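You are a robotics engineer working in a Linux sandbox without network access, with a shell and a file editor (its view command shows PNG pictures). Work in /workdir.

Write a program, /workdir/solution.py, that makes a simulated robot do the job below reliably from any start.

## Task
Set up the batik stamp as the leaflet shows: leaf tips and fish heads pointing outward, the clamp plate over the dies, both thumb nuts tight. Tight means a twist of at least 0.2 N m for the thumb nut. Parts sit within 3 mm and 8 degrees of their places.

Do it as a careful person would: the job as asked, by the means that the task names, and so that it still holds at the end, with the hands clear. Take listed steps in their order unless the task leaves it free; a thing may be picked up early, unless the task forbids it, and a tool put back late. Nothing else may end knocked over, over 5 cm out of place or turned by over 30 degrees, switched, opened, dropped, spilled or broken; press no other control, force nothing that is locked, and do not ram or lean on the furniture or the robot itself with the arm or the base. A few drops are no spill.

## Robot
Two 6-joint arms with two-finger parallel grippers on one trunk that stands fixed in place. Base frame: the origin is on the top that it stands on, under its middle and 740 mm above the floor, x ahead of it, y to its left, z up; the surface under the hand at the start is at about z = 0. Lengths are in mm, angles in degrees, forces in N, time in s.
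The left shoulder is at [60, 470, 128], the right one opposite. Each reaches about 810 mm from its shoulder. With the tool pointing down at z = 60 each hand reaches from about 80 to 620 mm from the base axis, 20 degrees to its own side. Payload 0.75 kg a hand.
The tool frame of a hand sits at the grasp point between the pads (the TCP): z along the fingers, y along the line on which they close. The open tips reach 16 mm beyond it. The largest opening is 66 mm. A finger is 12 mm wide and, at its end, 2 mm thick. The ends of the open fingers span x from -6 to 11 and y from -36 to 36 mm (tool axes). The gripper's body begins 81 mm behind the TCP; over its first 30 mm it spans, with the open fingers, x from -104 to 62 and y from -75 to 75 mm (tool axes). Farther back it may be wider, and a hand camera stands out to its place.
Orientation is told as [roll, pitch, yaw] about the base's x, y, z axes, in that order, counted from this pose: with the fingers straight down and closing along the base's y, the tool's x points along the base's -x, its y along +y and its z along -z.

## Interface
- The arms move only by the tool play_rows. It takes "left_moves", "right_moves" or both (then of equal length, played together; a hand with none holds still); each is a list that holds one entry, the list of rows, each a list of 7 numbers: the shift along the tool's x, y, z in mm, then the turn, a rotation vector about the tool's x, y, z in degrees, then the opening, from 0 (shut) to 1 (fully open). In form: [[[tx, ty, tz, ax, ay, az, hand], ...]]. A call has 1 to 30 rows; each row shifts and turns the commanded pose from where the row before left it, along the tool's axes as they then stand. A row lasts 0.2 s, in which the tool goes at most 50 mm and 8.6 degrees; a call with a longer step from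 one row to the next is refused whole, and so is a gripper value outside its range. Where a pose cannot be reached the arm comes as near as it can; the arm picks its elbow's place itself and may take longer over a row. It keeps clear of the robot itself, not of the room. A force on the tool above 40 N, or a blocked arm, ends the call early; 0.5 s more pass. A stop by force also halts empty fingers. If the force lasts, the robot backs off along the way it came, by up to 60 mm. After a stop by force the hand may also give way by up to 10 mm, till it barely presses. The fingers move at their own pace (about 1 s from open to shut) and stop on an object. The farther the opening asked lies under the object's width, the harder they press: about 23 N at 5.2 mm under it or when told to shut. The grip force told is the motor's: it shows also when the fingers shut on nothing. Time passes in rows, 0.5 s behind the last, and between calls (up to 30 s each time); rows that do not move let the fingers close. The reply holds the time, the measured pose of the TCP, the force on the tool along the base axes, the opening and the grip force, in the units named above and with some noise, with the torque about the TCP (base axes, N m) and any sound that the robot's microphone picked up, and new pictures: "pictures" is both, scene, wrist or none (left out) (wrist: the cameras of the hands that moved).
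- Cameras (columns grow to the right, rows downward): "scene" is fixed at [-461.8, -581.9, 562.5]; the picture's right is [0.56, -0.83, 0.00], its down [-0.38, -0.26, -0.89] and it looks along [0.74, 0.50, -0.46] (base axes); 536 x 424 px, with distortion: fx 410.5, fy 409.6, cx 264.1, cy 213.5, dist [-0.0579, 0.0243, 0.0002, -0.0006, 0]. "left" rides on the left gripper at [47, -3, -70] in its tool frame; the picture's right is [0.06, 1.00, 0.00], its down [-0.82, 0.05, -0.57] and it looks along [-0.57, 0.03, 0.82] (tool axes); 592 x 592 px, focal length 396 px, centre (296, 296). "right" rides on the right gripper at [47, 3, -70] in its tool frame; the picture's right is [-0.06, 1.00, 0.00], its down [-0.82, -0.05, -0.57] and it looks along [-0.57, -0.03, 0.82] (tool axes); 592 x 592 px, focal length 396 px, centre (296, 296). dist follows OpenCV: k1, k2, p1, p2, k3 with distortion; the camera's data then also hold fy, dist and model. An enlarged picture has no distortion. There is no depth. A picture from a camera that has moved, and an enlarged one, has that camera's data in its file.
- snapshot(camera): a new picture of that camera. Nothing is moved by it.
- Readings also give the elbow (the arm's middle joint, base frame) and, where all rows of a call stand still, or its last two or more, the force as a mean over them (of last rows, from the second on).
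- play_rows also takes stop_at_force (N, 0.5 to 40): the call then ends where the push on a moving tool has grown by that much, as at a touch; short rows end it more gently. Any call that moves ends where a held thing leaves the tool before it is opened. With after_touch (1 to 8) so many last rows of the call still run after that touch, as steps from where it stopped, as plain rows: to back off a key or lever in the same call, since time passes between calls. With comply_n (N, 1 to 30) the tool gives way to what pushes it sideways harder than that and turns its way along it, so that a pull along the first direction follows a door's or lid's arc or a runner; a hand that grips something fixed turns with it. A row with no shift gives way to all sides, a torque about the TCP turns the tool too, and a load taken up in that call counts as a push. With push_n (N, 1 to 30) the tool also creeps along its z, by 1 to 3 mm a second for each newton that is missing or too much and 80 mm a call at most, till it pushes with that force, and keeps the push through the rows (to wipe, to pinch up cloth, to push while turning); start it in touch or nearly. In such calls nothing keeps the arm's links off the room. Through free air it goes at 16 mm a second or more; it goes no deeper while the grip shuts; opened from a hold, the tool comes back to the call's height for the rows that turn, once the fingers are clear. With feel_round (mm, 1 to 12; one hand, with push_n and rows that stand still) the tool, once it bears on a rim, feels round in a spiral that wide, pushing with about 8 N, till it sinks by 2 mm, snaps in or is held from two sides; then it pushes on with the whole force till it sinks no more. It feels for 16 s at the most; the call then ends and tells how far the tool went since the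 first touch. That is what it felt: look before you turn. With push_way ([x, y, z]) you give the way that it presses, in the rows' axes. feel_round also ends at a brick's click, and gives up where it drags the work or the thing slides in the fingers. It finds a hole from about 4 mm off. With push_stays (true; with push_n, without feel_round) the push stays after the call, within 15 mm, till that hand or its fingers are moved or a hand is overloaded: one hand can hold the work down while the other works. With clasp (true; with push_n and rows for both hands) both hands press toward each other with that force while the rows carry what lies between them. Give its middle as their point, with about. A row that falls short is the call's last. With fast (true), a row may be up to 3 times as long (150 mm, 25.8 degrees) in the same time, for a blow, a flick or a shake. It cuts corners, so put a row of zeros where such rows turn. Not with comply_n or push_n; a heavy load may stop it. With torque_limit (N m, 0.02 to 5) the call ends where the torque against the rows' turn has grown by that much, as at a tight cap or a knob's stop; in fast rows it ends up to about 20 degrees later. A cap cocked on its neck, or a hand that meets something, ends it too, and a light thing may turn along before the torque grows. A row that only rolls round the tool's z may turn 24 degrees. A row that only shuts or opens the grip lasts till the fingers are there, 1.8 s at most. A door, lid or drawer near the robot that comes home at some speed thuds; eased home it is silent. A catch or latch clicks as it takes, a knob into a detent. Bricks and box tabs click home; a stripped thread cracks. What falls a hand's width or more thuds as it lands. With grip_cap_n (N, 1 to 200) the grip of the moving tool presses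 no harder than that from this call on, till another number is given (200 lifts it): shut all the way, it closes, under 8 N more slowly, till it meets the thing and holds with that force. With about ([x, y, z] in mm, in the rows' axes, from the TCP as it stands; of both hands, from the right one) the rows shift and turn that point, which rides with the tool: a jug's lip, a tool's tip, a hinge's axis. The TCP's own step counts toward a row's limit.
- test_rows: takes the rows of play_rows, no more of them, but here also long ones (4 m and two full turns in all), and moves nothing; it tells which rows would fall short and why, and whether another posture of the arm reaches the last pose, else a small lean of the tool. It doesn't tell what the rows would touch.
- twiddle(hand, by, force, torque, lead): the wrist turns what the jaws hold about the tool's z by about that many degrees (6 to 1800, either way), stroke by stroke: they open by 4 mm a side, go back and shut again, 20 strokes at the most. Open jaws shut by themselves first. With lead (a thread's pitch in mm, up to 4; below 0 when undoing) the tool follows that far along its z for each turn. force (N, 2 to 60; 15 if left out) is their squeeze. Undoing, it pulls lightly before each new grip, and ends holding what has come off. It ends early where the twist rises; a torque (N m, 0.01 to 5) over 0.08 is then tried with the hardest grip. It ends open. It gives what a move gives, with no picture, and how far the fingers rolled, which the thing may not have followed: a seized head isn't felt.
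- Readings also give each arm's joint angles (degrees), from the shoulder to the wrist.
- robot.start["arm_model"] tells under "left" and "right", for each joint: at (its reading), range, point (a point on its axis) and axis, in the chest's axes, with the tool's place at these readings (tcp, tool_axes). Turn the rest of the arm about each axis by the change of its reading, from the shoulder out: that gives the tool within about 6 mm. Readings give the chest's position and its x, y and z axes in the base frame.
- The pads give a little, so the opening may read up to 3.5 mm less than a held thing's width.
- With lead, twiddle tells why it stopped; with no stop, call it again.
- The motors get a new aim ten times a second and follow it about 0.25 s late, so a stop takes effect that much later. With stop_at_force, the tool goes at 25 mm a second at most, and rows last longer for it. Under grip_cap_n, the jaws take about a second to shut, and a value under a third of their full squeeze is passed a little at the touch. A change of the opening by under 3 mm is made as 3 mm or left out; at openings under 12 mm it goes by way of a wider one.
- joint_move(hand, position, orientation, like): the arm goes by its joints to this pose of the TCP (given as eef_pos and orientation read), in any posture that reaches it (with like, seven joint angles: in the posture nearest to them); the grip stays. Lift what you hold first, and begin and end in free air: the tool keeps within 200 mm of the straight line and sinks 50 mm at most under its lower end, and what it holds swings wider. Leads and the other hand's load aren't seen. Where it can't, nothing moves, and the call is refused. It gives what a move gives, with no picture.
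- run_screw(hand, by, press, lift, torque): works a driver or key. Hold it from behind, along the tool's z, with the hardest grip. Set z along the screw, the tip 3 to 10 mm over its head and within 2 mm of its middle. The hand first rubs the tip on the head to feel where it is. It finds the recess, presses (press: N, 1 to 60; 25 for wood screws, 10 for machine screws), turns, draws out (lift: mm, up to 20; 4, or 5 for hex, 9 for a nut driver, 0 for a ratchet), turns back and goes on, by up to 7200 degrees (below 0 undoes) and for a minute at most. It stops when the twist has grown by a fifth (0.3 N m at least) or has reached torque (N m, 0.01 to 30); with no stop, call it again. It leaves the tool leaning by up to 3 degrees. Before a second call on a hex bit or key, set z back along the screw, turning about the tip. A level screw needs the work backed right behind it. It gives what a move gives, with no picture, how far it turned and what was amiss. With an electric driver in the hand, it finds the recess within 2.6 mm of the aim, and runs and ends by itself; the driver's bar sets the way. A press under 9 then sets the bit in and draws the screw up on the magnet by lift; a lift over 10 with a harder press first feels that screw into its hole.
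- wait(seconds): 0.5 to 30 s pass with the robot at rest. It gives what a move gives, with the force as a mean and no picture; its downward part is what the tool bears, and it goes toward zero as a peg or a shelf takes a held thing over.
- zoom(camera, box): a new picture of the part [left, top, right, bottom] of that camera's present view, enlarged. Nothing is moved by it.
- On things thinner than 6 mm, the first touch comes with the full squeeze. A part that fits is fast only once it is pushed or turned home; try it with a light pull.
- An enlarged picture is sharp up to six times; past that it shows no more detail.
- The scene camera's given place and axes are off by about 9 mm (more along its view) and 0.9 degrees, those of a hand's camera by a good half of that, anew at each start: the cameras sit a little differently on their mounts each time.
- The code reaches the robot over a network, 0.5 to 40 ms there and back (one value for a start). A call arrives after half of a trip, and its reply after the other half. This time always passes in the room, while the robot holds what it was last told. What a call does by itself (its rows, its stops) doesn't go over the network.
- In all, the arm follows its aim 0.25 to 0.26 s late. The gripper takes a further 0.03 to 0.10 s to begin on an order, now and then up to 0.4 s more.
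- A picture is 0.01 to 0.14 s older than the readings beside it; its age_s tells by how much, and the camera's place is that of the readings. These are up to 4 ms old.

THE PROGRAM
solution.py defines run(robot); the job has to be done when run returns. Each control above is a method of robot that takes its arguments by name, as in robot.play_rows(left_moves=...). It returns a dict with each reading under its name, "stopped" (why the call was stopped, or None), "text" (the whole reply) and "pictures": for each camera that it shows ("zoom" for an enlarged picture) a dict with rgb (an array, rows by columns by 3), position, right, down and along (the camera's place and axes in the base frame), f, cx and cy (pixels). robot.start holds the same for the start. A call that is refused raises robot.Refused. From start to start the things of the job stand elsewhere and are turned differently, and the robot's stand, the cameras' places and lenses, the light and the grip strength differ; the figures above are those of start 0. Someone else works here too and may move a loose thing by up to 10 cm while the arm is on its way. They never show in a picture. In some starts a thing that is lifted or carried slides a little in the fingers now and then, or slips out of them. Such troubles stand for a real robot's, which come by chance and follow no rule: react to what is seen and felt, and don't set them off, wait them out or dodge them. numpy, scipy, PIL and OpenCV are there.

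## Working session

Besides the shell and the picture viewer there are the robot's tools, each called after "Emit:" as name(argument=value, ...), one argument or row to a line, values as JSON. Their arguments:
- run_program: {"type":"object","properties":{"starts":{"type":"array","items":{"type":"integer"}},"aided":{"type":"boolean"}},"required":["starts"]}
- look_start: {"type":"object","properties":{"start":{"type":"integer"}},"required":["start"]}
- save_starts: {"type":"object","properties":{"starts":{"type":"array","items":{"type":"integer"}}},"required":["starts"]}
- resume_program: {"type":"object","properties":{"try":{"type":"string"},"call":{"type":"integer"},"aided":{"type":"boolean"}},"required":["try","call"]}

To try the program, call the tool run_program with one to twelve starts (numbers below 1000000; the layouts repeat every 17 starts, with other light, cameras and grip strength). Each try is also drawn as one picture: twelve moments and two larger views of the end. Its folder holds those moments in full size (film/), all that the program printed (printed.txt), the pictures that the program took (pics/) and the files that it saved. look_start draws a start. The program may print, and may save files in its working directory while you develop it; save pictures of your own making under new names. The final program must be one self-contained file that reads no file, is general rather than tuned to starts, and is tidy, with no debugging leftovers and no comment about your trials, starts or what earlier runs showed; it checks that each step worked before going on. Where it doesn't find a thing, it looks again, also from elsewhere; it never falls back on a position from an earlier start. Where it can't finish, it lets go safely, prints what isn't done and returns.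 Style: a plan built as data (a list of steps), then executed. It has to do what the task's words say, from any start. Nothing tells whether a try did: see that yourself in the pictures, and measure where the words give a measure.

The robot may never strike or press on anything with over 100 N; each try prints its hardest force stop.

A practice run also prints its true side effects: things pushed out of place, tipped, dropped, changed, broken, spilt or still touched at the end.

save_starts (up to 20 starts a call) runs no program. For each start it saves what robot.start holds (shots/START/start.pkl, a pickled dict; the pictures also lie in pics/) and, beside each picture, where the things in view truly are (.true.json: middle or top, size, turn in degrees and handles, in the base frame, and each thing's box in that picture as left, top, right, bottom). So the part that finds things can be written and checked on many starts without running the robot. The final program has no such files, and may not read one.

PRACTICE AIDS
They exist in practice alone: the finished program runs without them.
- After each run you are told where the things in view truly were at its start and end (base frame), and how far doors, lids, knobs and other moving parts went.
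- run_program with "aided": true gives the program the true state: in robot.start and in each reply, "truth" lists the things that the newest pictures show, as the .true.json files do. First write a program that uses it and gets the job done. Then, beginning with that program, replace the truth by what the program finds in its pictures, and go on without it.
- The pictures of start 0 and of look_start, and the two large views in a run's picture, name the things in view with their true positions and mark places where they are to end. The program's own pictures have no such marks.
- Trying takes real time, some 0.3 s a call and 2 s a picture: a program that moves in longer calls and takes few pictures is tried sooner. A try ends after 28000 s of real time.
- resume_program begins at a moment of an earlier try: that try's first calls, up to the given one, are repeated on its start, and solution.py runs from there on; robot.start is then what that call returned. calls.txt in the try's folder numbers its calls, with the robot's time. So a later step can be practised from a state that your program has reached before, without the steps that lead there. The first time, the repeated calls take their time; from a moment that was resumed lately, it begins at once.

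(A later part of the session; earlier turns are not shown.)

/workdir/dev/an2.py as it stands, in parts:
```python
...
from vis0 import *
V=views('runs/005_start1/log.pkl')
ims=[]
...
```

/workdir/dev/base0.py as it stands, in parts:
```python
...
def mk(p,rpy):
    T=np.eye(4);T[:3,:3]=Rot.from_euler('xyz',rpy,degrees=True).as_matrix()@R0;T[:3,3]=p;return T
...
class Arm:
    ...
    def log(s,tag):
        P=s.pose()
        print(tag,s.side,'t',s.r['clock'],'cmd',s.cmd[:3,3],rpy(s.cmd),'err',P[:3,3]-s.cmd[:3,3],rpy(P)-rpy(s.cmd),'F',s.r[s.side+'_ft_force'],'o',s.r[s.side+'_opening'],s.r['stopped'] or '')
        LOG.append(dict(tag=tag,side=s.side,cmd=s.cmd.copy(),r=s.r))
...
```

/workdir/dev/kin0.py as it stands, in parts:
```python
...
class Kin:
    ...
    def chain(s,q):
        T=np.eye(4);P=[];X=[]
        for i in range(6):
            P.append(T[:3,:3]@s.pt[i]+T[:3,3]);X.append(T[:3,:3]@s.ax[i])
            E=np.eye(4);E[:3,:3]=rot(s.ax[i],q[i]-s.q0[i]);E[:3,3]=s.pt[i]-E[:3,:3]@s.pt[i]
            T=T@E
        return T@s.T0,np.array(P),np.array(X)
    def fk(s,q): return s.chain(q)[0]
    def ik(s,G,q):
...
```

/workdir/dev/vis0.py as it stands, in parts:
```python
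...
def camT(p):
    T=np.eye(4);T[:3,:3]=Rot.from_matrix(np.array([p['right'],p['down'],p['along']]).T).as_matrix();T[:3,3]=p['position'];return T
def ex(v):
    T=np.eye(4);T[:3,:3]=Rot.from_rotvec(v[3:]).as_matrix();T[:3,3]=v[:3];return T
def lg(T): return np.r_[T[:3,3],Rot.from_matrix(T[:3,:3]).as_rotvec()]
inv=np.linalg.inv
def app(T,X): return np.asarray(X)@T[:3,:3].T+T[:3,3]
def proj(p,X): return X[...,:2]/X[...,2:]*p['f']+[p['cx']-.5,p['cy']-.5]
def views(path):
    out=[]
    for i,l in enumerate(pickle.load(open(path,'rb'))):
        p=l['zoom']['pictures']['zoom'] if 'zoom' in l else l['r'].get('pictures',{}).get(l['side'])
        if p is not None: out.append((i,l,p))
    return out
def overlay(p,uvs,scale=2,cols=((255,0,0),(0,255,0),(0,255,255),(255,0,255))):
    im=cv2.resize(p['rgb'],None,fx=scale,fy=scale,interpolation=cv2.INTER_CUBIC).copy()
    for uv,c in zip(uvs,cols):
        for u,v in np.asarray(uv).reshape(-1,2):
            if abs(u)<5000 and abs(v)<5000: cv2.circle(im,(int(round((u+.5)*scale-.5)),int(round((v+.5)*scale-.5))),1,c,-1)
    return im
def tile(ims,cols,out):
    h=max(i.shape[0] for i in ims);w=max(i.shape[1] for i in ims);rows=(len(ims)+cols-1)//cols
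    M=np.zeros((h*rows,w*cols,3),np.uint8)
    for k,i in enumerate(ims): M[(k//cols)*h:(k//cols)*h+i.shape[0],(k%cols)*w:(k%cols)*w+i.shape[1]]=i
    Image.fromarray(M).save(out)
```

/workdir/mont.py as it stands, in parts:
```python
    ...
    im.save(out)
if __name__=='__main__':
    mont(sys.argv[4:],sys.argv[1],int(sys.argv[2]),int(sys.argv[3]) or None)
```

View /workdir/pics/m1.png

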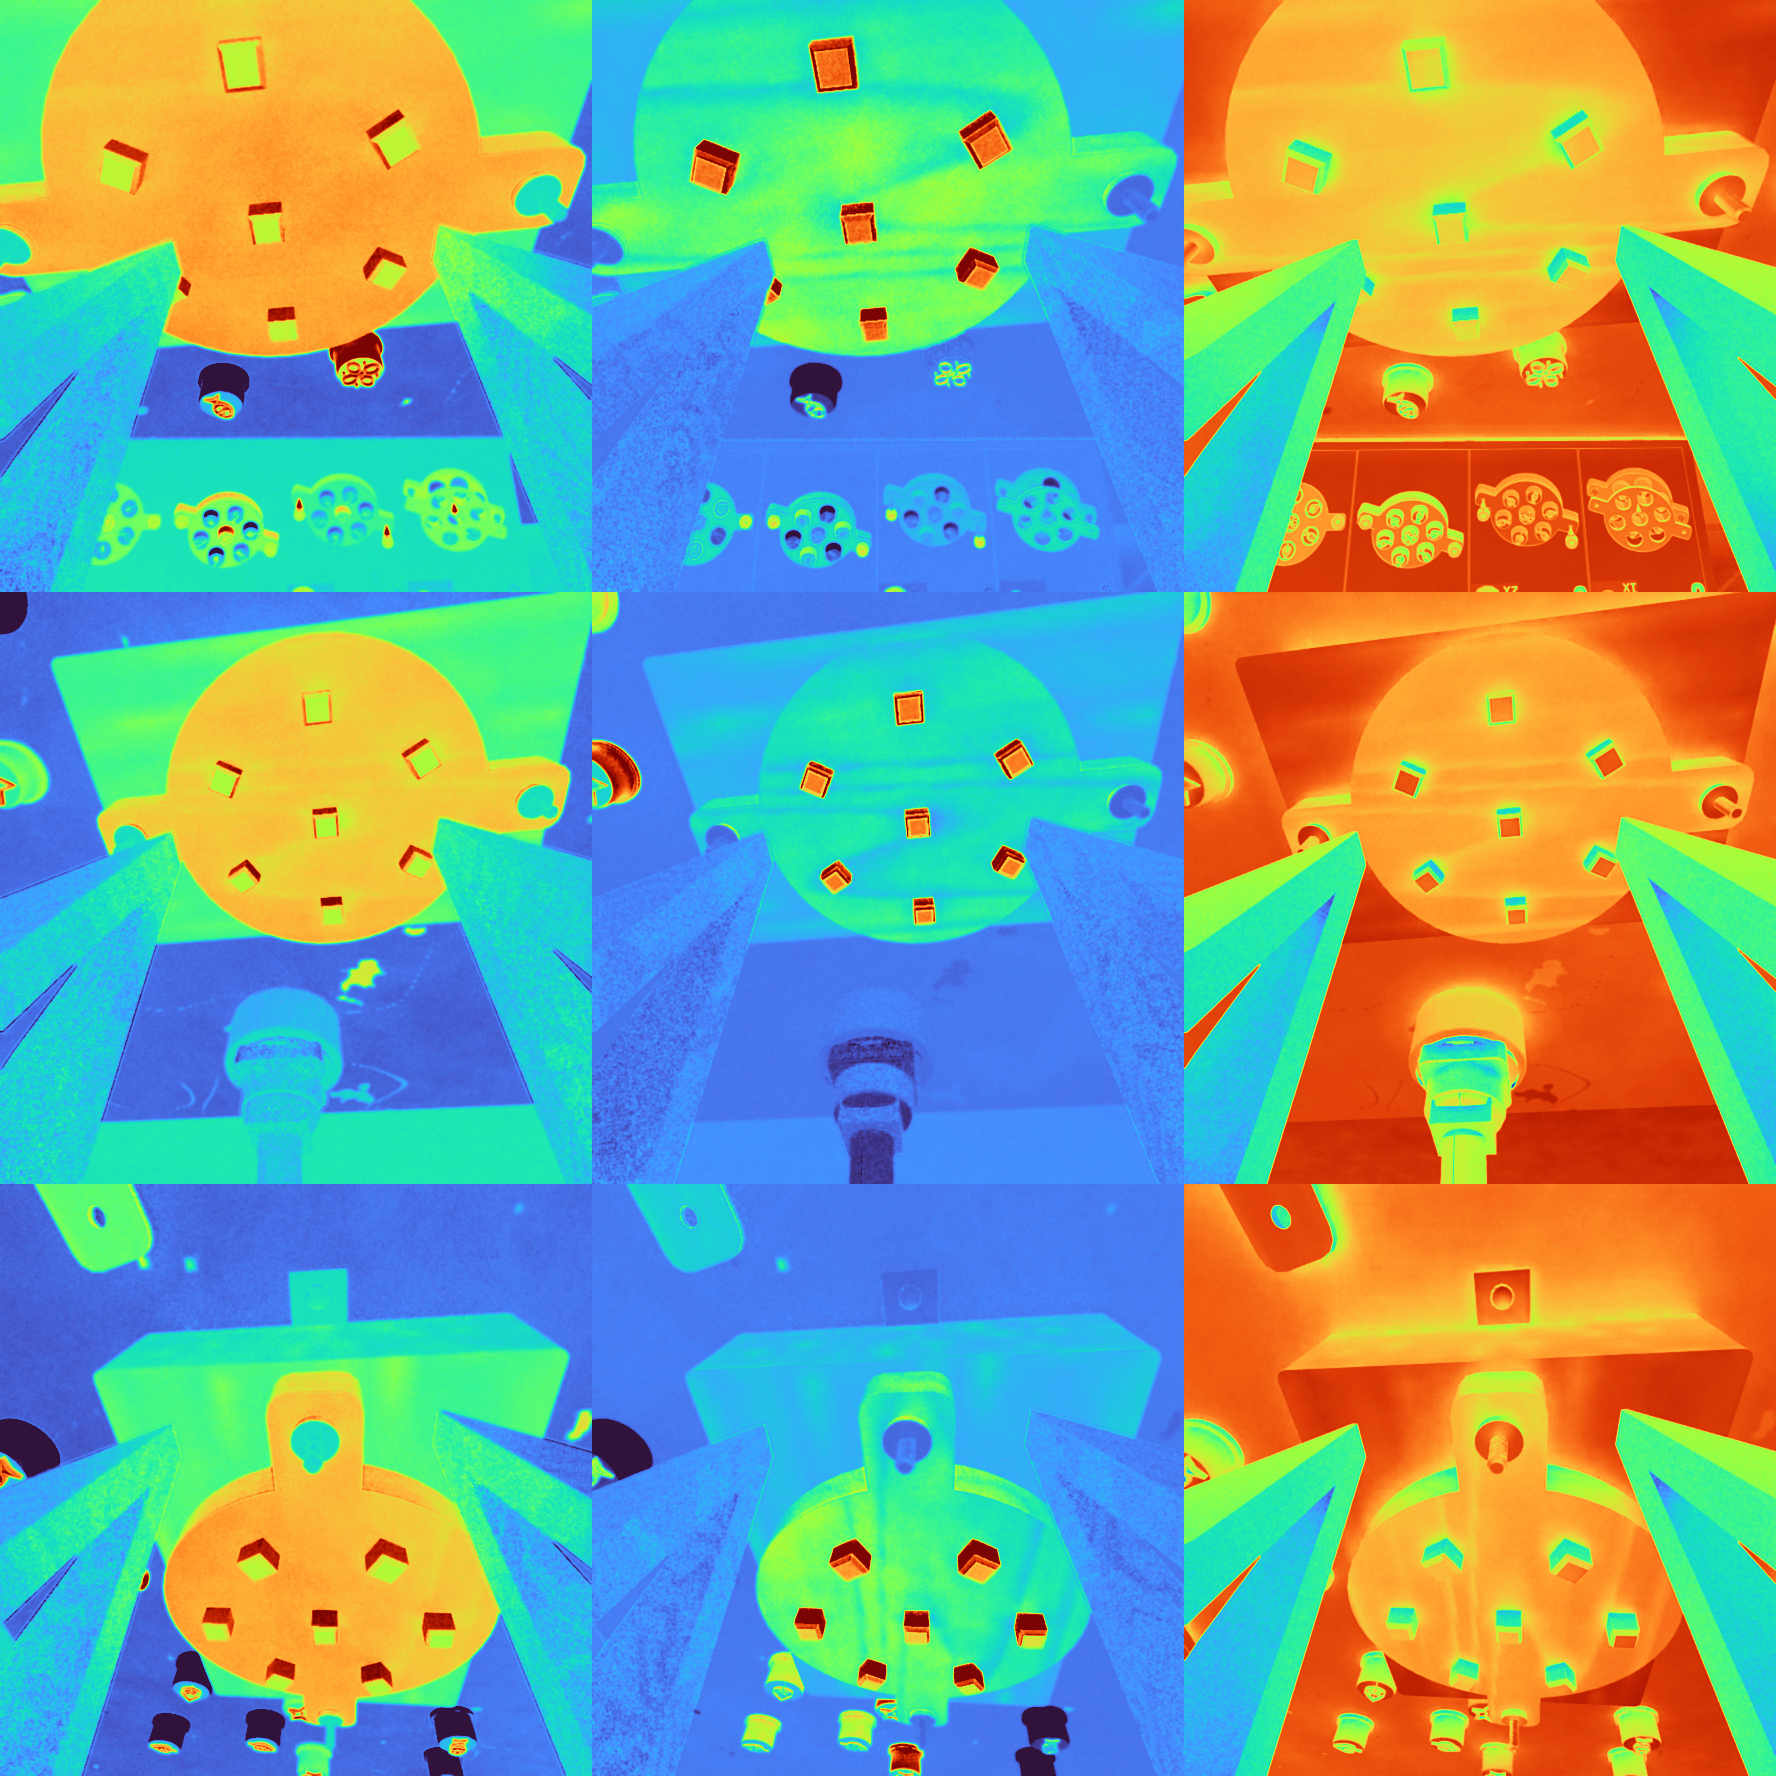

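```bash
cd /workdir; cat >> dev/vis0.py <<'EOF'
def sample(img,uv):
    s=uv.shape[:-1];m=uv.reshape(len(uv),-1,2).astype(np.float32)
    return cv2.remap(img,m[...,0],m[...,1],cv2.INTER_LINEAR,borderMode=cv2.BORDER_REPLICATE).reshape(*s,-1)
def edges(p,Xc,Tc,W,L,thr=0.1,gap=2):
    """Xc points, Tc tangents (camera frame; inside is to the left seen in the picture with sign given by outward), W colour direction"""
    img=p.setdefault('f32',p['rgb'].astype(np.float32))
    uv=proj(p,Xc);t=proj(p,Xc+Tc*.1)-uv;t/=np.linalg.norm(t,axis=1,keepdims=True)+1e-9
    n=np.c_[t[:,1],-t[:,0]]
    k=np.arange(-L-gap-1,L+gap+2)
    prof=sum(sample(img,(uv+t*o)[:,None]+n[:,None]*k[None,:,None]) for o in(-1,0,1))/3
    F=np.einsum('nmc,nc->nm',np.log(prof+6),W)
    g=gap+1
    s=(F[:,:-2*g]+F[:,1:-2*g+1]+F[:,2:-2*g+2]-F[:,2*g:]-F[:,2*g-1:-1]-F[:,2*g-2:-2])/3
    kk=k[g:-g]
    j=np.argmax(s*(1-.5*(kk/(L+1))**2),1);i=np.arange(len(j))
    win=prof[i[:,None],j[:,None]+np.arange(2*g+1)]
    cin=win[:,:2].mean(1);cout=win[:,-2:].mean(1);d=cin-cout
    al=np.einsum('nmc,nc->nm',win-cout[:,None],d)/((d*d).sum(1)[:,None]+1e-6)
    off=kk[j]-g+.5+al[:,1:-1].sum(1)
    e=uv+n*off[:,None]
    ok=(s[i,j]>thr)&(np.abs(off-kk[j])<2)&(e>3).all(1)&(e<588).all(1)&(Xc[:,2]>20)&(cin.max(1)>45)&(cout.max(1)>45)
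    return e,n,ok,cin,cout
def ring(r,z,n=48,c=(0,0),ph=0):
    a=np.arange(n)*2*np.pi/n+ph;return np.c_[c[0]+r*np.cos(a),c[1]+r*np.sin(a),np.full(n,z)]
def hull_idx(p,T,V,step=6):
    uv=proj(p,app(T,V));h=cv2.convexHull(uv.astype(np.float32),returnPoints=False,clockwise=False).ravel()
    A=[];B=[];U=[]
    for a,b in zip(h,np.roll(h,-1)):
        l=np.linalg.norm(uv[a]-uv[b]);m=max(1,int(l/step))
        for u in (np.arange(m)+.5)/m: A.append(a);B.append(b);U.append(u)
    return np.array(A),np.array(B),np.array(U)
EOF
cat > dev/fitblock.py <<'EOF'
import sys;sys.path.insert(0,'dev')
from vis0 import *
G=dict(R=79,el=116,ew=18,zt=61,zb=45,bx=80,by=120,Rp=52,a0=6,a1=4.5,h1=6,h2=9,sd=100,wr=10,wz=65,sr=3,sr2=2,sz=85,ch=1.5)
RG=np.array([1,-1,0.]);GB=np.array([0,1,-1.]);RB=np.array([1,0,-1.]);LUM=np.ones(3)/3
def verts(G):
    out={}
    for k in range(7):
        a=np.radians(60*k) if k<6 else 0;c=np.array([np.cos(a),np.sin(a)])*G['Rp']*(k<6)
        out['peg%d'%k]=np.vstack([ring(G['a0']*2**.5,G['zt'],4,c,a+np.pi/4),ring(G['a0']*2**.5,G['zt']+G['h1'],4,c,a+np.pi/4),ring(G['a1']*2**.5,G['zt']+G['h2'],4,c,a+np.pi/4)])
        out['top%d'%k]=ring(G['a1']*2**.5,G['zt']+G['h2'],4,c,a+np.pi/4)
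    out['disc']=np.vstack([ring(G['R'],G['zt'],96),ring(G['R'],G['zb'],96)])
    out['dtop']=ring(G['R'],G['zt'],96)
    box=lambda x,y,z:np.array([[x,y,z],[-x,y,z],[-x,-y,z],[x,-y,z]],float)
    out['ear']=np.vstack([box(G['ew'],G['el'],G['zt']),box(G['ew'],G['el'],G['zb'])])
    out['base']=np.vstack([box(G['bx'],G['by'],G['zb']),box(G['bx'],G['by'],0)])
    for s in(1,-1):
        out['wash%d'%s]=ring(G['wr'],G['wz'],24,(0,s*G['sd']))
        out['stud%d'%s]=np.vstack([ring(G['sr'],G['wz'],24,(0,s*G['sd'])),ring(G['sr'],G['sz']-G['ch'],24,(0,s*G['sd'])),ring(G['sr2'],G['sz'],24,(0,s*G['sd']))])
    return out
WD=dict(peg=GB,top=LUM,dis=RG,dto=LUM,ear=RG,bas=RB,was=-RG,stu=-RG)
def corr(p,T,G,L,fine):
    V=verts(G);out=[]
    for name,v in V.items():
        if not fine and name[:3] in('top','dto','stu'): continue
        if (app(T,v)[:,2]<15).any(): continue
        A,B,U=hull_idx(p,T,v)
        X=v[A]+(v[B]-v[A])*U[:,None];t=v[B]-v[A];t/=np.linalg.norm(t,axis=1)[:,None]
        keep=np.ones(len(X),bool)
        if name in('disc','dtop'): keep=np.abs(X[:,0])>28
        if name=='dtop':
            c=inv(T)[:3,3];keep&=((c-X)[:,:2]*X[:,:2]).sum(1)/79>25
        if name=='ear': keep=(np.abs(X[:,1])>90)&((np.abs(X[:,1])<107)|(np.abs(X[:,0])<9))&(np.abs(t[:,2])<.5)
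        if name=='base': keep=(X[:,2]>40)&(np.abs(t[:,2])<.5)&(np.abs(X[:,0])>25)&(np.abs(X[:,1])>50)
        if name[:4]=='stud': keep=X[:,2]>76
        e,n,ok,ci,co=edges(p,app(T,X),t@T[:3,:3].T,np.tile(WD[name[:3]],(len(X),1)),L if name[:3]!='top' else 2,thr=.12)
        ok&=keep
        out.append((name,A[ok],B[ok],U[ok],e[ok],n[ok]))
    return out
def resid(p,T,V,C):
    return np.concatenate([((proj(p,app(T,V[nm][A]+(V[nm][B]-V[nm][A])*U[:,None]))-e)*n).sum(1) for nm,A,B,U,e,n in C])
def fitpose(p,T,G,Ls):
    V=verts(G)
    for L in Ls:
        C=corr(p,T,G,L,L<=4)
        r=least_squares(lambda x:resid(p,T@ex(x),V,C),np.zeros(6),loss='cauchy',f_scale=max(.5,L/5),x_scale=[1,1,1,.01,.01,.01],max_nfev=15)
        T=T@ex(r.x)
    return T,C,resid(p,T,V,C)
if __name__=='__main__':
    VS=[v for v in views('runs/005_start1/log.pkl') if v[0]<=22 and 'zoom' not in v[1]]
    B=ex(np.array([225,-50,0,0,0,0.]))
    Ts=[]
    for i,l,p in VS:
        T,C,r=fitpose(p,inv(camT(p))@B,G,[40,30,20,20,12,8,8,5])
        Ts.append(T);print(i,len(r),np.median(abs(r)))
    free=[k for k in G if k not in('R','sz')]
    for L in (8,6,4,3,3):
        Cs=[corr(v[2],T,G,L,True) for v,T in zip(VS,Ts)]
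        def f(x):
            g=dict(G);g.update({k:G[k]+d for k,d in zip(free,x)});V=verts(g)
            return np.concatenate([resid(v[2],T@ex(x[len(free)+6*j:][:6]),V,C) for j,(v,T,C) in enumerate(zip(VS,Ts,Cs))]+[x[:len(free)]*.3])
        x=np.zeros(len(free)+6*len(VS))
        for it in range(3):
            r0=f(x);J=np.array([(f(x+1e-5*e)-r0)/1e-5 for e in np.eye(len(x))]).T
            w=1/(1+(r0/(L/5))**2);x-=np.linalg.solve(J.T@(J*w[:,None]),J.T@(w*r0))
        G.update({k:G[k]+d for k,d in zip(free,x)});Ts=[T@ex(x[len(free)+6*j:][:6]) for j,T in enumerate(Ts)]
        print({k:round(float(v),2) for k,v in G.items()},np.median(abs(f(x))))
    pickle.dump((G,[(v[0],T) for v,T in zip(VS,Ts)]),open('dev/block1.pkl','wb'))
    ims=[]
    for (i,l,p),T in list(zip(VS,Ts))[::3]:
        C=corr(p,T,G,3,True);V=verts(G)
        ims.append(overlay(p,[np.vstack([c[4] for c in C]),np.vstack([proj(p,app(T,V[nm][A]+(V[nm][B]-V[nm][A])*U[:,None])) for nm,A,B,U,e,n in C])],1))
    tile(ims,3,'pics/m1.png')
EOF
time python3 dev/fitblock.py
```

```text
1 345 0.7788055110874996
2 295 0.8168848107997662
3 299 0.881034327872393
4 286 0.820678886205565
5 316 0.5912766622506411
6 256 0.680299261347439
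7 296 0.49497904721517444
8 295 1.0357080208390348
9 320 0.8252768583390049
10 285 0.7256850884547944
11 344 0.8318189798333183
12 300 0.8154688796000964
13 289 0.877288643512791
14 318 0.8260858707030523
15 310 1.308777922359333
17 239 1.0782968797727037
19 274 0.8840705739882581
21 272 1.2003973009385582
{'R': 79.0, 'el': 116.17, 'ew': 16.07, 'zt': 58.73, 'zb': 40.92, 'bx': 83.09, 'by': 120.12, 'Rp': 52.04, 'a0': 6.04, 'a1': 4.56, 'h1': 8.41, 'h2': 10.71, 'sd': 100.12, 'wr': 8.04, 'wz': 62.71, 'sr': 2.76, 'sr2': -3.37, 'sz': 85.0, 'ch': 8.43} 0.8791193172407752
{'R': 79.0, 'el': 116.17, 'ew': 16.06, 'zt': 56.65, 'zb': 38.73, 'bx': 83.13, 'by': 120.2, 'Rp': 52.02, 'a0': 6.02, 'a1': 4.52, 'h1': 8.74, 'h2': 11.01, 'sd': 100.12, 'wr': 8.12, 'wz': 60.67, 'sr': 1.79, 'sr2': -2.95, 'sz': 85.0, 'ch': 8.43} 0.17118684180136753
{'R': 79.0, 'el': 116.16, 'ew': 16.05, 'zt': 56.46, 'zb': 38.47, 'bx': 83.13, 'by': 120.2, 'Rp': 52.02, 'a0': 6.02, 'a1': 4.52, 'h1': 8.82, 'h2': 11.04, 'sd': 100.11, 'wr': 8.12, 'wz': 60.45, 'sr': -1.05, 'sr2': -3.41, 'sz': 85.0, 'ch': 8.43} 0.1427026212600761
{'R': 79.0, 'el': 116.15, 'ew': 16.05, 'zt': 56.61, 'zb': 38.63, 'bx': 83.13, 'by': 120.2, 'Rp': 52.02, 'a0': 6.02, 'a1': 4.53, 'h1': 8.82, 'h2': 11.05, 'sd': 100.1, 'wr': 8.12, 'wz': 60.6, 'sr': 1.36, 'sr2': -3.98, 'sz': 85.0, 'ch': 8.43} 0.1307405334788138
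{'R': 79.0, 'el': 116.15, 'ew': 16.05, 'zt': 56.75, 'zb': 38.77, 'bx': 83.13, 'by': 120.2, 'Rp': 52.02, 'a0': 6.02, 'a1': 4.52, 'h1': 8.83, 'h2': 11.05, 'sd': 100.1, 'wr': 8.12, 'wz': 60.74, 'sr': -1.86, 'sr2': -4.42, 'sz': 85.0, 'ch': 8.43} 0.13356529164885783
real	0m34.902s
user	0m36.074s
sys	0m0.328s
```

View /workdir/pics/m1.png

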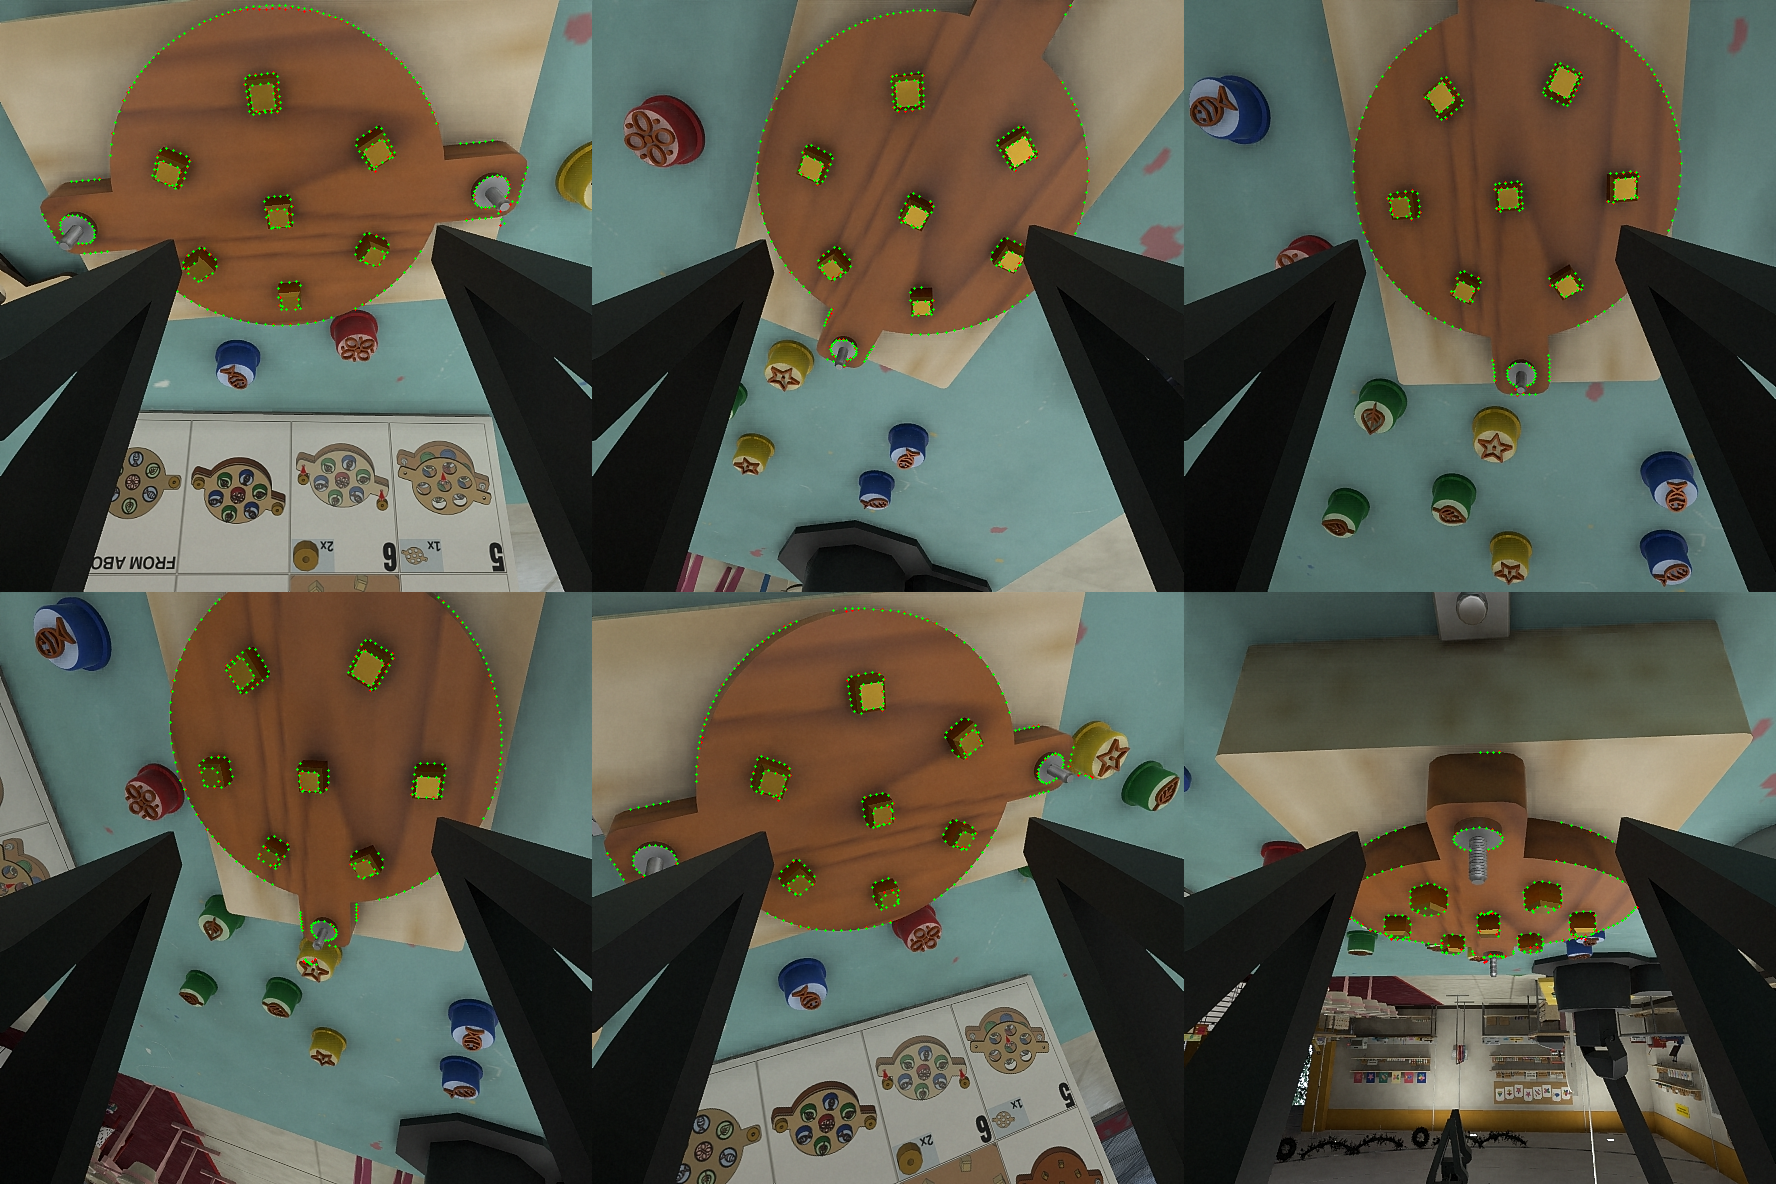

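```bash
cd /workdir; cat > dev/an3.py <<'EOF'
import sys;sys.path.insert(0,'dev')
from vis0 import *
from base0 import mk,rpy
import fitblock as fb
G,Ts=pickle.load(open('dev/block1.pkl','rb'))
dz=58-G['zt']
G=dict(R=79,el=116,ew=16,zt=58,zb=40,bx=83,by=120,Rp=52,a0=6,a1=4.5,h1=8.8,h2=11,sd=100,wr=8.05,wz=62,sr=3,sr2=2,sz=85,ch=1.5)
B=ex(np.array([225,-50,0,0,0,0.]))
out=[]
for run in ('004','005'):
  for i,l,p in views(f'runs/{run}_start1/log.pkl'):
    if 'zoom' in l or l['tag'] not in('block','detail','view','over'): continue
    T,C,r=fb.fitpose(p,inv(camT(p))@B,G,[40,30,20,20,12,8,8,5,3,3])
    if np.median(abs(r))>.4 or len(r)<150: print('bad',i);continue
    s=l['side'];P=mk(l['r'][s+'_eef_pos'],l['r'][s+'_orientation'])
    X=inv(P)@camT(p)
    Ct=B@inv(T);Pt=Ct@inv(X)
    D=inv(P)@Pt
    print(run,i,s,'%.2f'%np.median(abs(r)),np.array(l['r'][s+'_joint angles'])[[0,1,3,4,5,6]],'tool',D[:3,3],np.degrees(lg(D)[3:]),'world',Pt[:3,3]-P[:3,3],np.degrees(Rot.from_matrix(Pt[:3,:3]@P[:3,:3].T).as_rotvec()))
    out.append((run,i,s,l['r'][s+'_joint angles'],P,Ct,X,l['cmd']))
    if (run,i)==('005',17):
        V=fb.verts(G);ims=[overlay(p,[proj(p,app(T,np.vstack([V['stud-1'][::3],V['stud1'][::3],V['base'],[[x,-120,0] for x in range(-80,80,10)]])))],3)[:1100]]
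        tile(ims,1,'pics/m1.png')
pickle.dump(out,open('dev/err1.pkl','wb'))
print(X)
EOF
time python3 dev/an3.py
```

```text
004 4 right 0.17 [73.3 16.3 74.7 -0.1 89.6 72.8] tool [6.9  7.77 1.94] [-1.14 -4.14  2.75] world [-6.95  7.7  -2.02] [ 1.17 -4.16 -2.71]
004 80 right 0.16 [74.6 15.9 80.8 -0.3 83.8 74.7] tool [7.47 8.67 1.97] [-1.31 -4.1   2.35] world [-7.47  8.65 -2.08] [ 1.32 -4.12 -2.3 ]
004 81 right 0.16 [70.   9.3 89.8 -0.3 81.2 10. ] tool [-2.63  3.97  1.92] [ 3.47 -2.98  2.16] world [-2.11  4.25 -1.95] [ 0.85 -4.5  -2.13]
004 82 right 0.15 [ 63.5  12.   85.5   0.   82.5 -56.2] tool [-2.77 -5.36  1.74] [4.44 1.97 2.24] world [ 3.28  5.07 -1.74] [ 0.49 -4.83 -2.24]
004 83 right 0.13 [  63.1   22.6   69.6   -0.1   87.9 -116.7] tool [  3.32 -10.44   1.63] [0.82 4.84 2.65] world [ 3.36 10.43 -1.65] [ 0.8  -4.85 -2.64]
004 84 right 0.15 [  65.6   28.4   60.3   -0.2   91.4 -153.9] tool [  9.07 -10.27   1.63] [-2.13  4.22  2.88] world [ 0.47 13.69 -1.66] [ 1.05 -4.62 -2.86]
004 85 right 0.18 [ 63.4  13.3  84.3  -0.1  82.9 -57.5] tool [-2.74 -5.33  1.85] [4.47 2.1  2.21] world [ 3.16  5.07 -1.9 ] [ 0.47 -4.93 -2.17]
004 86 right 0.15 [74.7 14.9 81.4 -0.3 83.8 74.5] tool [7.26 8.63 1.89] [-1.3  -4.09  2.33] world [-7.27  8.61 -1.96] [ 1.32 -4.09 -2.31]
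004 87 right 0.14 [ 73.6  25.1  65.8  -0.3  88.9 132.7] tool [15.13  0.61  1.82] [-4.25 -0.79  2.71] world [-7.23 13.29 -1.87] [ 1.52 -4.06 -2.7 ]
004 88 right 0.14 [ 70.   29.3  58.7  -0.3  91.9 169.3] tool [14.04 -6.49  1.88] [-4.    2.03  2.94] world [-4.13 14.9  -1.94] [ 1.37 -4.28 -2.92]
005 1 right 0.20 [72.2 17.2 77.8 -0.2 85.5 71.7] tool [6.99 8.17 2.07] [-1.05 -4.12  2.47] world [-7.05  8.1  -2.16] [ 1.08 -4.14 -2.42]
005 2 right 0.15 [70.1 18.7 83.5 -0.2 77.1 70.1] tool [7.61 8.36 2.33] [-0.93 -4.11  1.84] world [-7.59  8.38 -2.29] [ 0.94 -4.09 -1.87]
005 3 right 0.13 [69.6 13.2 83.9 -0.2 83.2  9.7] tool [-2.36  4.29  2.04] [ 3.57 -2.96  2.28] world [-2.52  4.18 -2.06] [ 0.78 -4.58 -2.26]
005 4 right 0.16 [ 65.9  14.1  81.6  -0.2  84.2 -54. ] tool [-3.38 -5.16  1.77] [4.54 1.82 2.35] world [ 2.8   5.5  -1.76] [ 0.7  -4.85 -2.34]
005 5 right 0.15 [  65.3   20.5   72.1   -0.1   87.6 -114.4] tool [  3.22 -10.51   1.6 ] [0.97 4.75 2.56] world [ 3.27 10.48 -1.64] [ 0.94 -4.77 -2.55]
005 6 right 0.13 [ 65.8  10.1  71.5  -0.2  99.4 -24.6] tool [-3.69 -1.35  1.44] [ 4.81 -0.29  3.5 ] world [ 1.33  3.68 -1.5 ] [ 0.29 -4.87 -3.42]
005 7 right 0.15 [ 70.4  28.9  59.2  -5.2 105.8 -20.8] tool [-5.73  0.84  0.19] [ 4.89 -0.9   3.98] world [-0.87  5.49 -1.64] [ 0.93 -5.73 -2.61]
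005 8 right 0.13 [ 62.3   0.6 103.4   7.5  63.1 -30.4] tool [-1.3   0.05  3.73] [ 4.07 -0.24  0.84] world [-0.05  2.21 -3.28] [ 0.24 -3.72 -1.85]
005 9 right 0.13 [ 58.1  20.4  74.4  12.6  93.4 -32.2] tool [-1.62 -3.09  6.3 ] [4.91 0.51 2.95] world [ 1.35  1.6  -6.89] [-1.25 -4.92 -2.7 ]
005 10 right 0.15 [ 77.9   9.   91.5 -15.2  77.   -9.3] tool [-7.5   1.63 -3.03] [ 4.25 -2.    2.08] world [-2.4   7.5   2.46] [ 2.5  -4.25 -1.46]
005 11 right 0.18 [72.5 16.  78.9 -0.3 85.2 71.7] tool [6.97 8.08 1.92] [-1.04 -4.1   2.43] world [-7.07  7.97 -1.99] [ 1.11 -4.09 -2.41]
005 12 right 0.16 [ 71.8  22.1  69.6  -0.3  88.1 130.9] tool [14.63  0.84  1.75] [-4.19 -0.87  2.63] world [-6.78 12.99 -1.77] [ 1.43 -4.04 -2.62]
005 13 right 0.15 [ 66.8  -1.3 105.8   9.   57.5  63.2] tool [8.29 4.33 4.17] [-0.62 -3.22  0.59] world [-8.28  5.5  -2.47] [ 0.62 -2.83 -1.64]
005 14 right 0.14 [ 75.4  42.5  38.5  -5.6 118.3  73.5] tool [10.07 10.16  0.35] [-1.38 -4.1   4.84] world [-10.09   9.42  -3.78] [ 1.39 -5.5  -3.15]
005 15 right 0.14 [ 61.2   0.8 112.6  -0.3  66.4 -28.7] tool [-3.76 -1.8   2.41] [ 4.47 -0.4   1.05] world [ 1.82  3.76 -2.4 ] [ 0.4  -4.47 -1.04]
005 17 right 0.14 [ 45.6 -13.2 137.6  42.7  37.  -75.3] tool [7.8  2.97 6.24] [ 2.09  1.51 -0.56] world [-2.99 -2.77 -9.59] [-1.51 -2.04 -0.75]
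005 19 right 0.16 [ 74.1  13.1  96.7  -0.3  69.9 -16.2] tool [-5.7   0.76  2.04] [ 4.27 -1.34  1.32] world [-0.79  5.7  -2.01] [ 1.38 -4.26 -1.34]
005 21 right 0.21 [ 68.7  -3.1 122.6  18.6  33.9 -34.7] tool [-0.41  5.09  4.63] [ 2.34 -0.81 -0.58] world [-5.09  2.63 -3.84] [ 0.83 -2.32 -0.65]
005 36 left 0.18 [ 74.9  41.2  37.8  -0.4 101.5  75.3] tool [ 2.63 -5.07 12.89] [ 1.58 -0.04  1.45] world [ -2.51  -4.95 -12.96] [-1.57 -0.04 -1.46]
005 37 left 0.18 [73.7 35.9 48.7 -0.6 96.6 13.5] tool [-3.8  -6.76 12.83] [ 0.57 -1.28  1.4 ] world [ -3.92  -6.38 -12.99] [-1.39 -0.11 -1.4 ]
005 38 left 0.15 [ 71.5  36.4  45.9  -0.4  98.3 -28.6] tool [-7.05 -3.47 12.44] [-0.41 -1.25  1.41] world [ -4.6   -6.2  -12.54] [-1.3  -0.17 -1.42]
005 39 left 0.14 [ 71.5  36.4  45.9  -0.4  98.3 -28.6] tool [-7.06 -3.51 12.44] [-0.42 -1.27  1.42] world [ -4.64  -6.19 -12.53] [-1.31 -0.17 -1.43]
005 40 left 0.16 [ 71.5  36.5  45.7  -0.4  98.4 -27.7] tool [-7.06 -3.62 12.59] [-0.4  -1.26  1.41] world [ -4.64  -6.27 -12.67] [-1.3  -0.18 -1.42]
005 41 left 0.18 [ 71.5  36.5  45.6  -0.4  98.4 -27.7] tool [-7.11 -3.57 12.64] [-0.41 -1.25  1.43] world [ -4.61  -6.33 -12.72] [-1.3  -0.2  -1.44]
005 42 left 0.15 [ 61.5  10.8  97.9  22.6  49.9 -48.3] tool [-0.44 -1.13 10.35] [-1.09 -1.02  1.02] world [-1.95 -5.17 -8.84] [-1.22 -1.28 -0.36]
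005 43 left 0.17 [ 76.1  12.6  89.3 -10.1  59.4 -16.7] tool [-3.8  -7.01 10.52] [-0.14 -1.32  1.21] world [ -4.93  -6.04 -10.65] [-1.02 -0.37 -1.43]
005 44 left 0.15 [ 59.2  29.7  62.7  20.6  86.2 -42. ] tool [-3.46  0.46 12.82] [-0.8  -1.29  1.21] world [ -3.74  -6.01 -11.24] [-1.68 -0.76 -0.61]
005 45 left 0.19 [71.5 22.3 73.2  6.7 72.4 61.6] tool [ 1.34 -3.   11.97] [ 1.5  -0.39  1.17] world [ -2.22  -5.5  -10.9 ] [-1.59 -0.43 -1.04]
005 46 left 0.20 [ 71.5  27.7  61.5   6.6  77.9 122.1] tool [ 2.15  0.86 12.13] [1.26 1.06 1.25] world [ -2.46  -4.08 -11.39] [-1.66 -0.61 -1.07]
[[  0.06  -0.82  -0.57  47.89]
 [  1.     0.05   0.03  -3.03]
 [  0.    -0.57   0.82 -69.83]
 [  0.     0.     0.     1.  ]]
real	0m17.130s
user	0m16.869s
sys	0m0.352s
```

View /workdir/pics/m1.png

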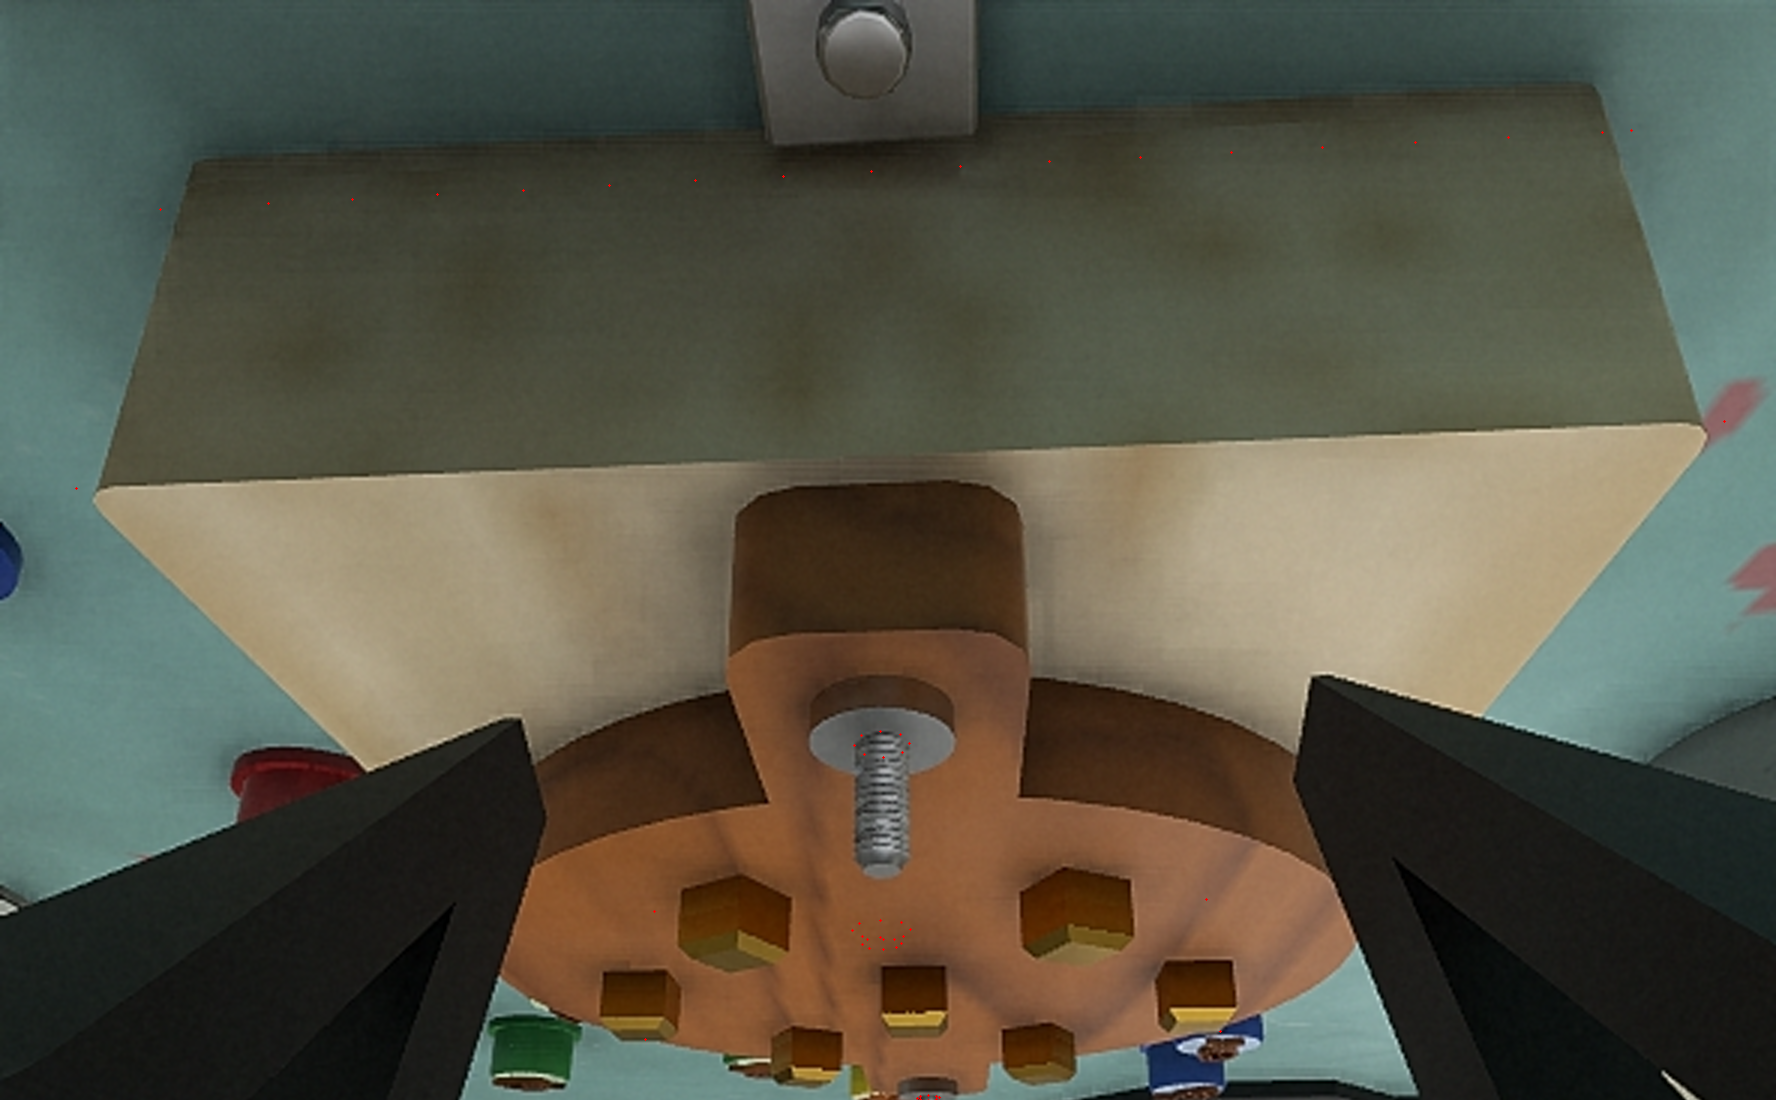

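```bash
cd /workdir; sed -i "s/^G=dict.*/G=dict(R=79,el=116,ew=16,zt=65,zb=47,bx=81,by=120,Rp=52,a0=6,a1=4.5,h1=8.8,h2=11,sd=100,wr=8.05,wz=69,sr=3,sr2=2,sz=85,ch=1.2)/; s/keep=(X\[:,2\]>40)&/keep=/; s/keep=X\[:,2\]>76/keep=(X[:,2]>80)/" dev/fitblock.py; python3 dev/fitblock.py | tail -2; sed -i "s/^G=dict.*/G=fb.G/" dev/an3.py; python3 dev/an3.py > /dev/null
cat > dev/an4.py <<'EOF'
import sys;sys.path.insert(0,'dev')
from vis0 import *
from kin0 import Kin
st=pickle.load(open('shots/1/start.pkl','rb'))
D=pickle.load(open('dev/err1.pkl','rb'))
for side in('right','left'):
    K=Kin(st,side);d=[x for x in D if x[2]==side]
    Q=[K.ik(x[4],np.array(x[3])[[0,1,3,4,5,6]]) for x in d]
    def tq(q):
        T,P,X=K.chain(q)
        pts=[(.8,(P[1]+P[2])/2,2),(.7,(P[2]+P[4])/2,3),(.9,(P[4]+T[:3,3])/2,6)]
        return np.array([sum(m*np.cross(c-P[j],[0,0,-9.81])@X[j]/1000 for m,c,n in pts if j<n) for j in range(6)])
    TQ=[tq(q) for q in Q]
    for mode in ('off','off+flex','off+flex+base'):
        def f(x):
            r=[]
            for x_,q,t in zip(d,Q,TQ):
                dq=x[:6]+(x[12:18]*t if 'flex' in mode else 0)
                C=K.fk(q+dq)@inv(K.fk(q))@x_[4]@x_[6]@ex(x[6:12])
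                if 'base' in mode: C=ex(x[18:24])@C
                e=inv(C@inv(x_[6]))@x_[5]@inv(x_[6]);r.append(np.r_[e[:3,3],np.degrees(lg(e)[3:])*3])
            return np.r_[np.ravel(r),x[:6]*.05,x[6:9]*.05,x[9:12]*20,x[12:18]*.1,x[18:21]*.1,x[21:]*20]
        r=least_squares(f,np.zeros(24));x=r.x
        e=r.fun[:6*len(d)].reshape(-1,6)
        print(side,mode,'off',x[:6],'cam',x[6:9],np.degrees(x[9:12]),'flex',x[12:18],'base',x[18:21],np.degrees(x[21:]),'\n   rms',e.std(0)/[1,1,1,3,3,3],'max',abs(e).max(0)/[1,1,1,3,3,3])
EOF
python3 dev/an4.py
```

```text
{'R': 79.0, 'el': 116.16, 'ew': 16.06, 'zt': 65.96, 'zb': 48.05, 'bx': 83.12, 'by': 120.19, 'Rp': 52.02, 'a0': 6.02, 'a1': 4.53, 'h1': 8.82, 'h2': 11.04, 'sd': 100.1, 'wr': 8.12, 'wz': 69.97, 'sr': 3.0, 'sr2': 2.06, 'sz': 85.0, 'ch': 2.17} 0.11819788964611805
{'R': 79.0, 'el': 116.16, 'ew': 16.06, 'zt': 65.97, 'zb': 48.05, 'bx': 83.12, 'by': 120.19, 'Rp': 52.02, 'a0': 6.02, 'a1': 4.52, 'h1': 8.81, 'h2': 11.04, 'sd': 100.1, 'wr': 8.12, 'wz': 69.98, 'sr': 3.01, 'sr2': 2.07, 'sz': 85.0, 'ch': 2.21} 0.12019124146234664
right off off [ 2.37 -0.11 -0.27 -4.   -1.97  4.88] cam [-0.8  -2.47 -4.47] [ 0.22 -0.35  0.08] flex [0. 0. 0. 0. 0. 0.] base [0. 0. 0.] [0. 0. 0.] 
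   rms [0.45 0.68 0.32 0.15 0.14 0.1 ] max [1.23 2.22 1.1  0.37 0.34 0.36]
right off+flex off [ 2.37 -0.26  0.15 -3.99 -1.88  4.93] cam [-0.84 -2.76 -4.04] [ 0.21 -0.33  0.04] flex [ 0.    0.02 -0.13  0.66  0.35 -0.01] base [0. 0. 0.] [0. 0. 0.] 
   rms [0.46 0.67 0.3  0.15 0.14 0.06] max [1.25 2.13 1.06 0.39 0.33 0.17]
right off+flex+base off [ 2.27 -0.38 -0.21 -4.28 -1.76  4.14] cam [-1.87 -1.79 -5.49] [ 0.21 -0.23 -0.1 ] flex [-0.    0.03 -0.08  0.23  0.24 -0.  ] base [-1.88  4.26 -1.82] [ 0.05  0.35 -0.9 ] 
   rms [0.22 0.2  0.2  0.08 0.08 0.02] max [0.74 0.51 0.71 0.24 0.19 0.05]
left off off [ 0.42 -0.5   1.09  0.29 -2.04 -1.07] cam [-0.94 -1.02  4.36] [ 0.14  0.1  -0.07] flex [0. 0. 0. 0. 0. 0.] base [0. 0. 0.] [0. 0. 0.] 
   rms [0.37 0.5  0.55 0.1  0.1  0.04] max [0.72 0.94 1.1  0.24 0.2  0.08]
left off+flex off [ 0.42 -0.99  2.21  0.32 -2.05 -1.  ] cam [-0.84 -1.06  4.62] [ 0.13  0.08 -0.02] flex [ 0.    0.06 -0.28  0.65 -0.12  0.  ] base [0. 0. 0.] [0. 0. 0.] 
   rms [0.17 0.33 0.25 0.07 0.15 0.04] max [0.3  0.64 0.46 0.19 0.38 0.08]
left off+flex+base off [ 0.33  0.35  0.76  0.54 -1.86 -1.33] cam [-0.65  0.16  3.06] [ 0.17 -0.02  0.02] flex [-0.   -0.   -0.14  0.06  0.1   0.  ] base [-0.4   1.06 -0.26] [-0.08 -0.3   0.35] 
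   rms [0.1  0.12 0.14 0.04 0.04 0.02] max [0.16 0.31 0.27 0.08 0.09 0.05]
```

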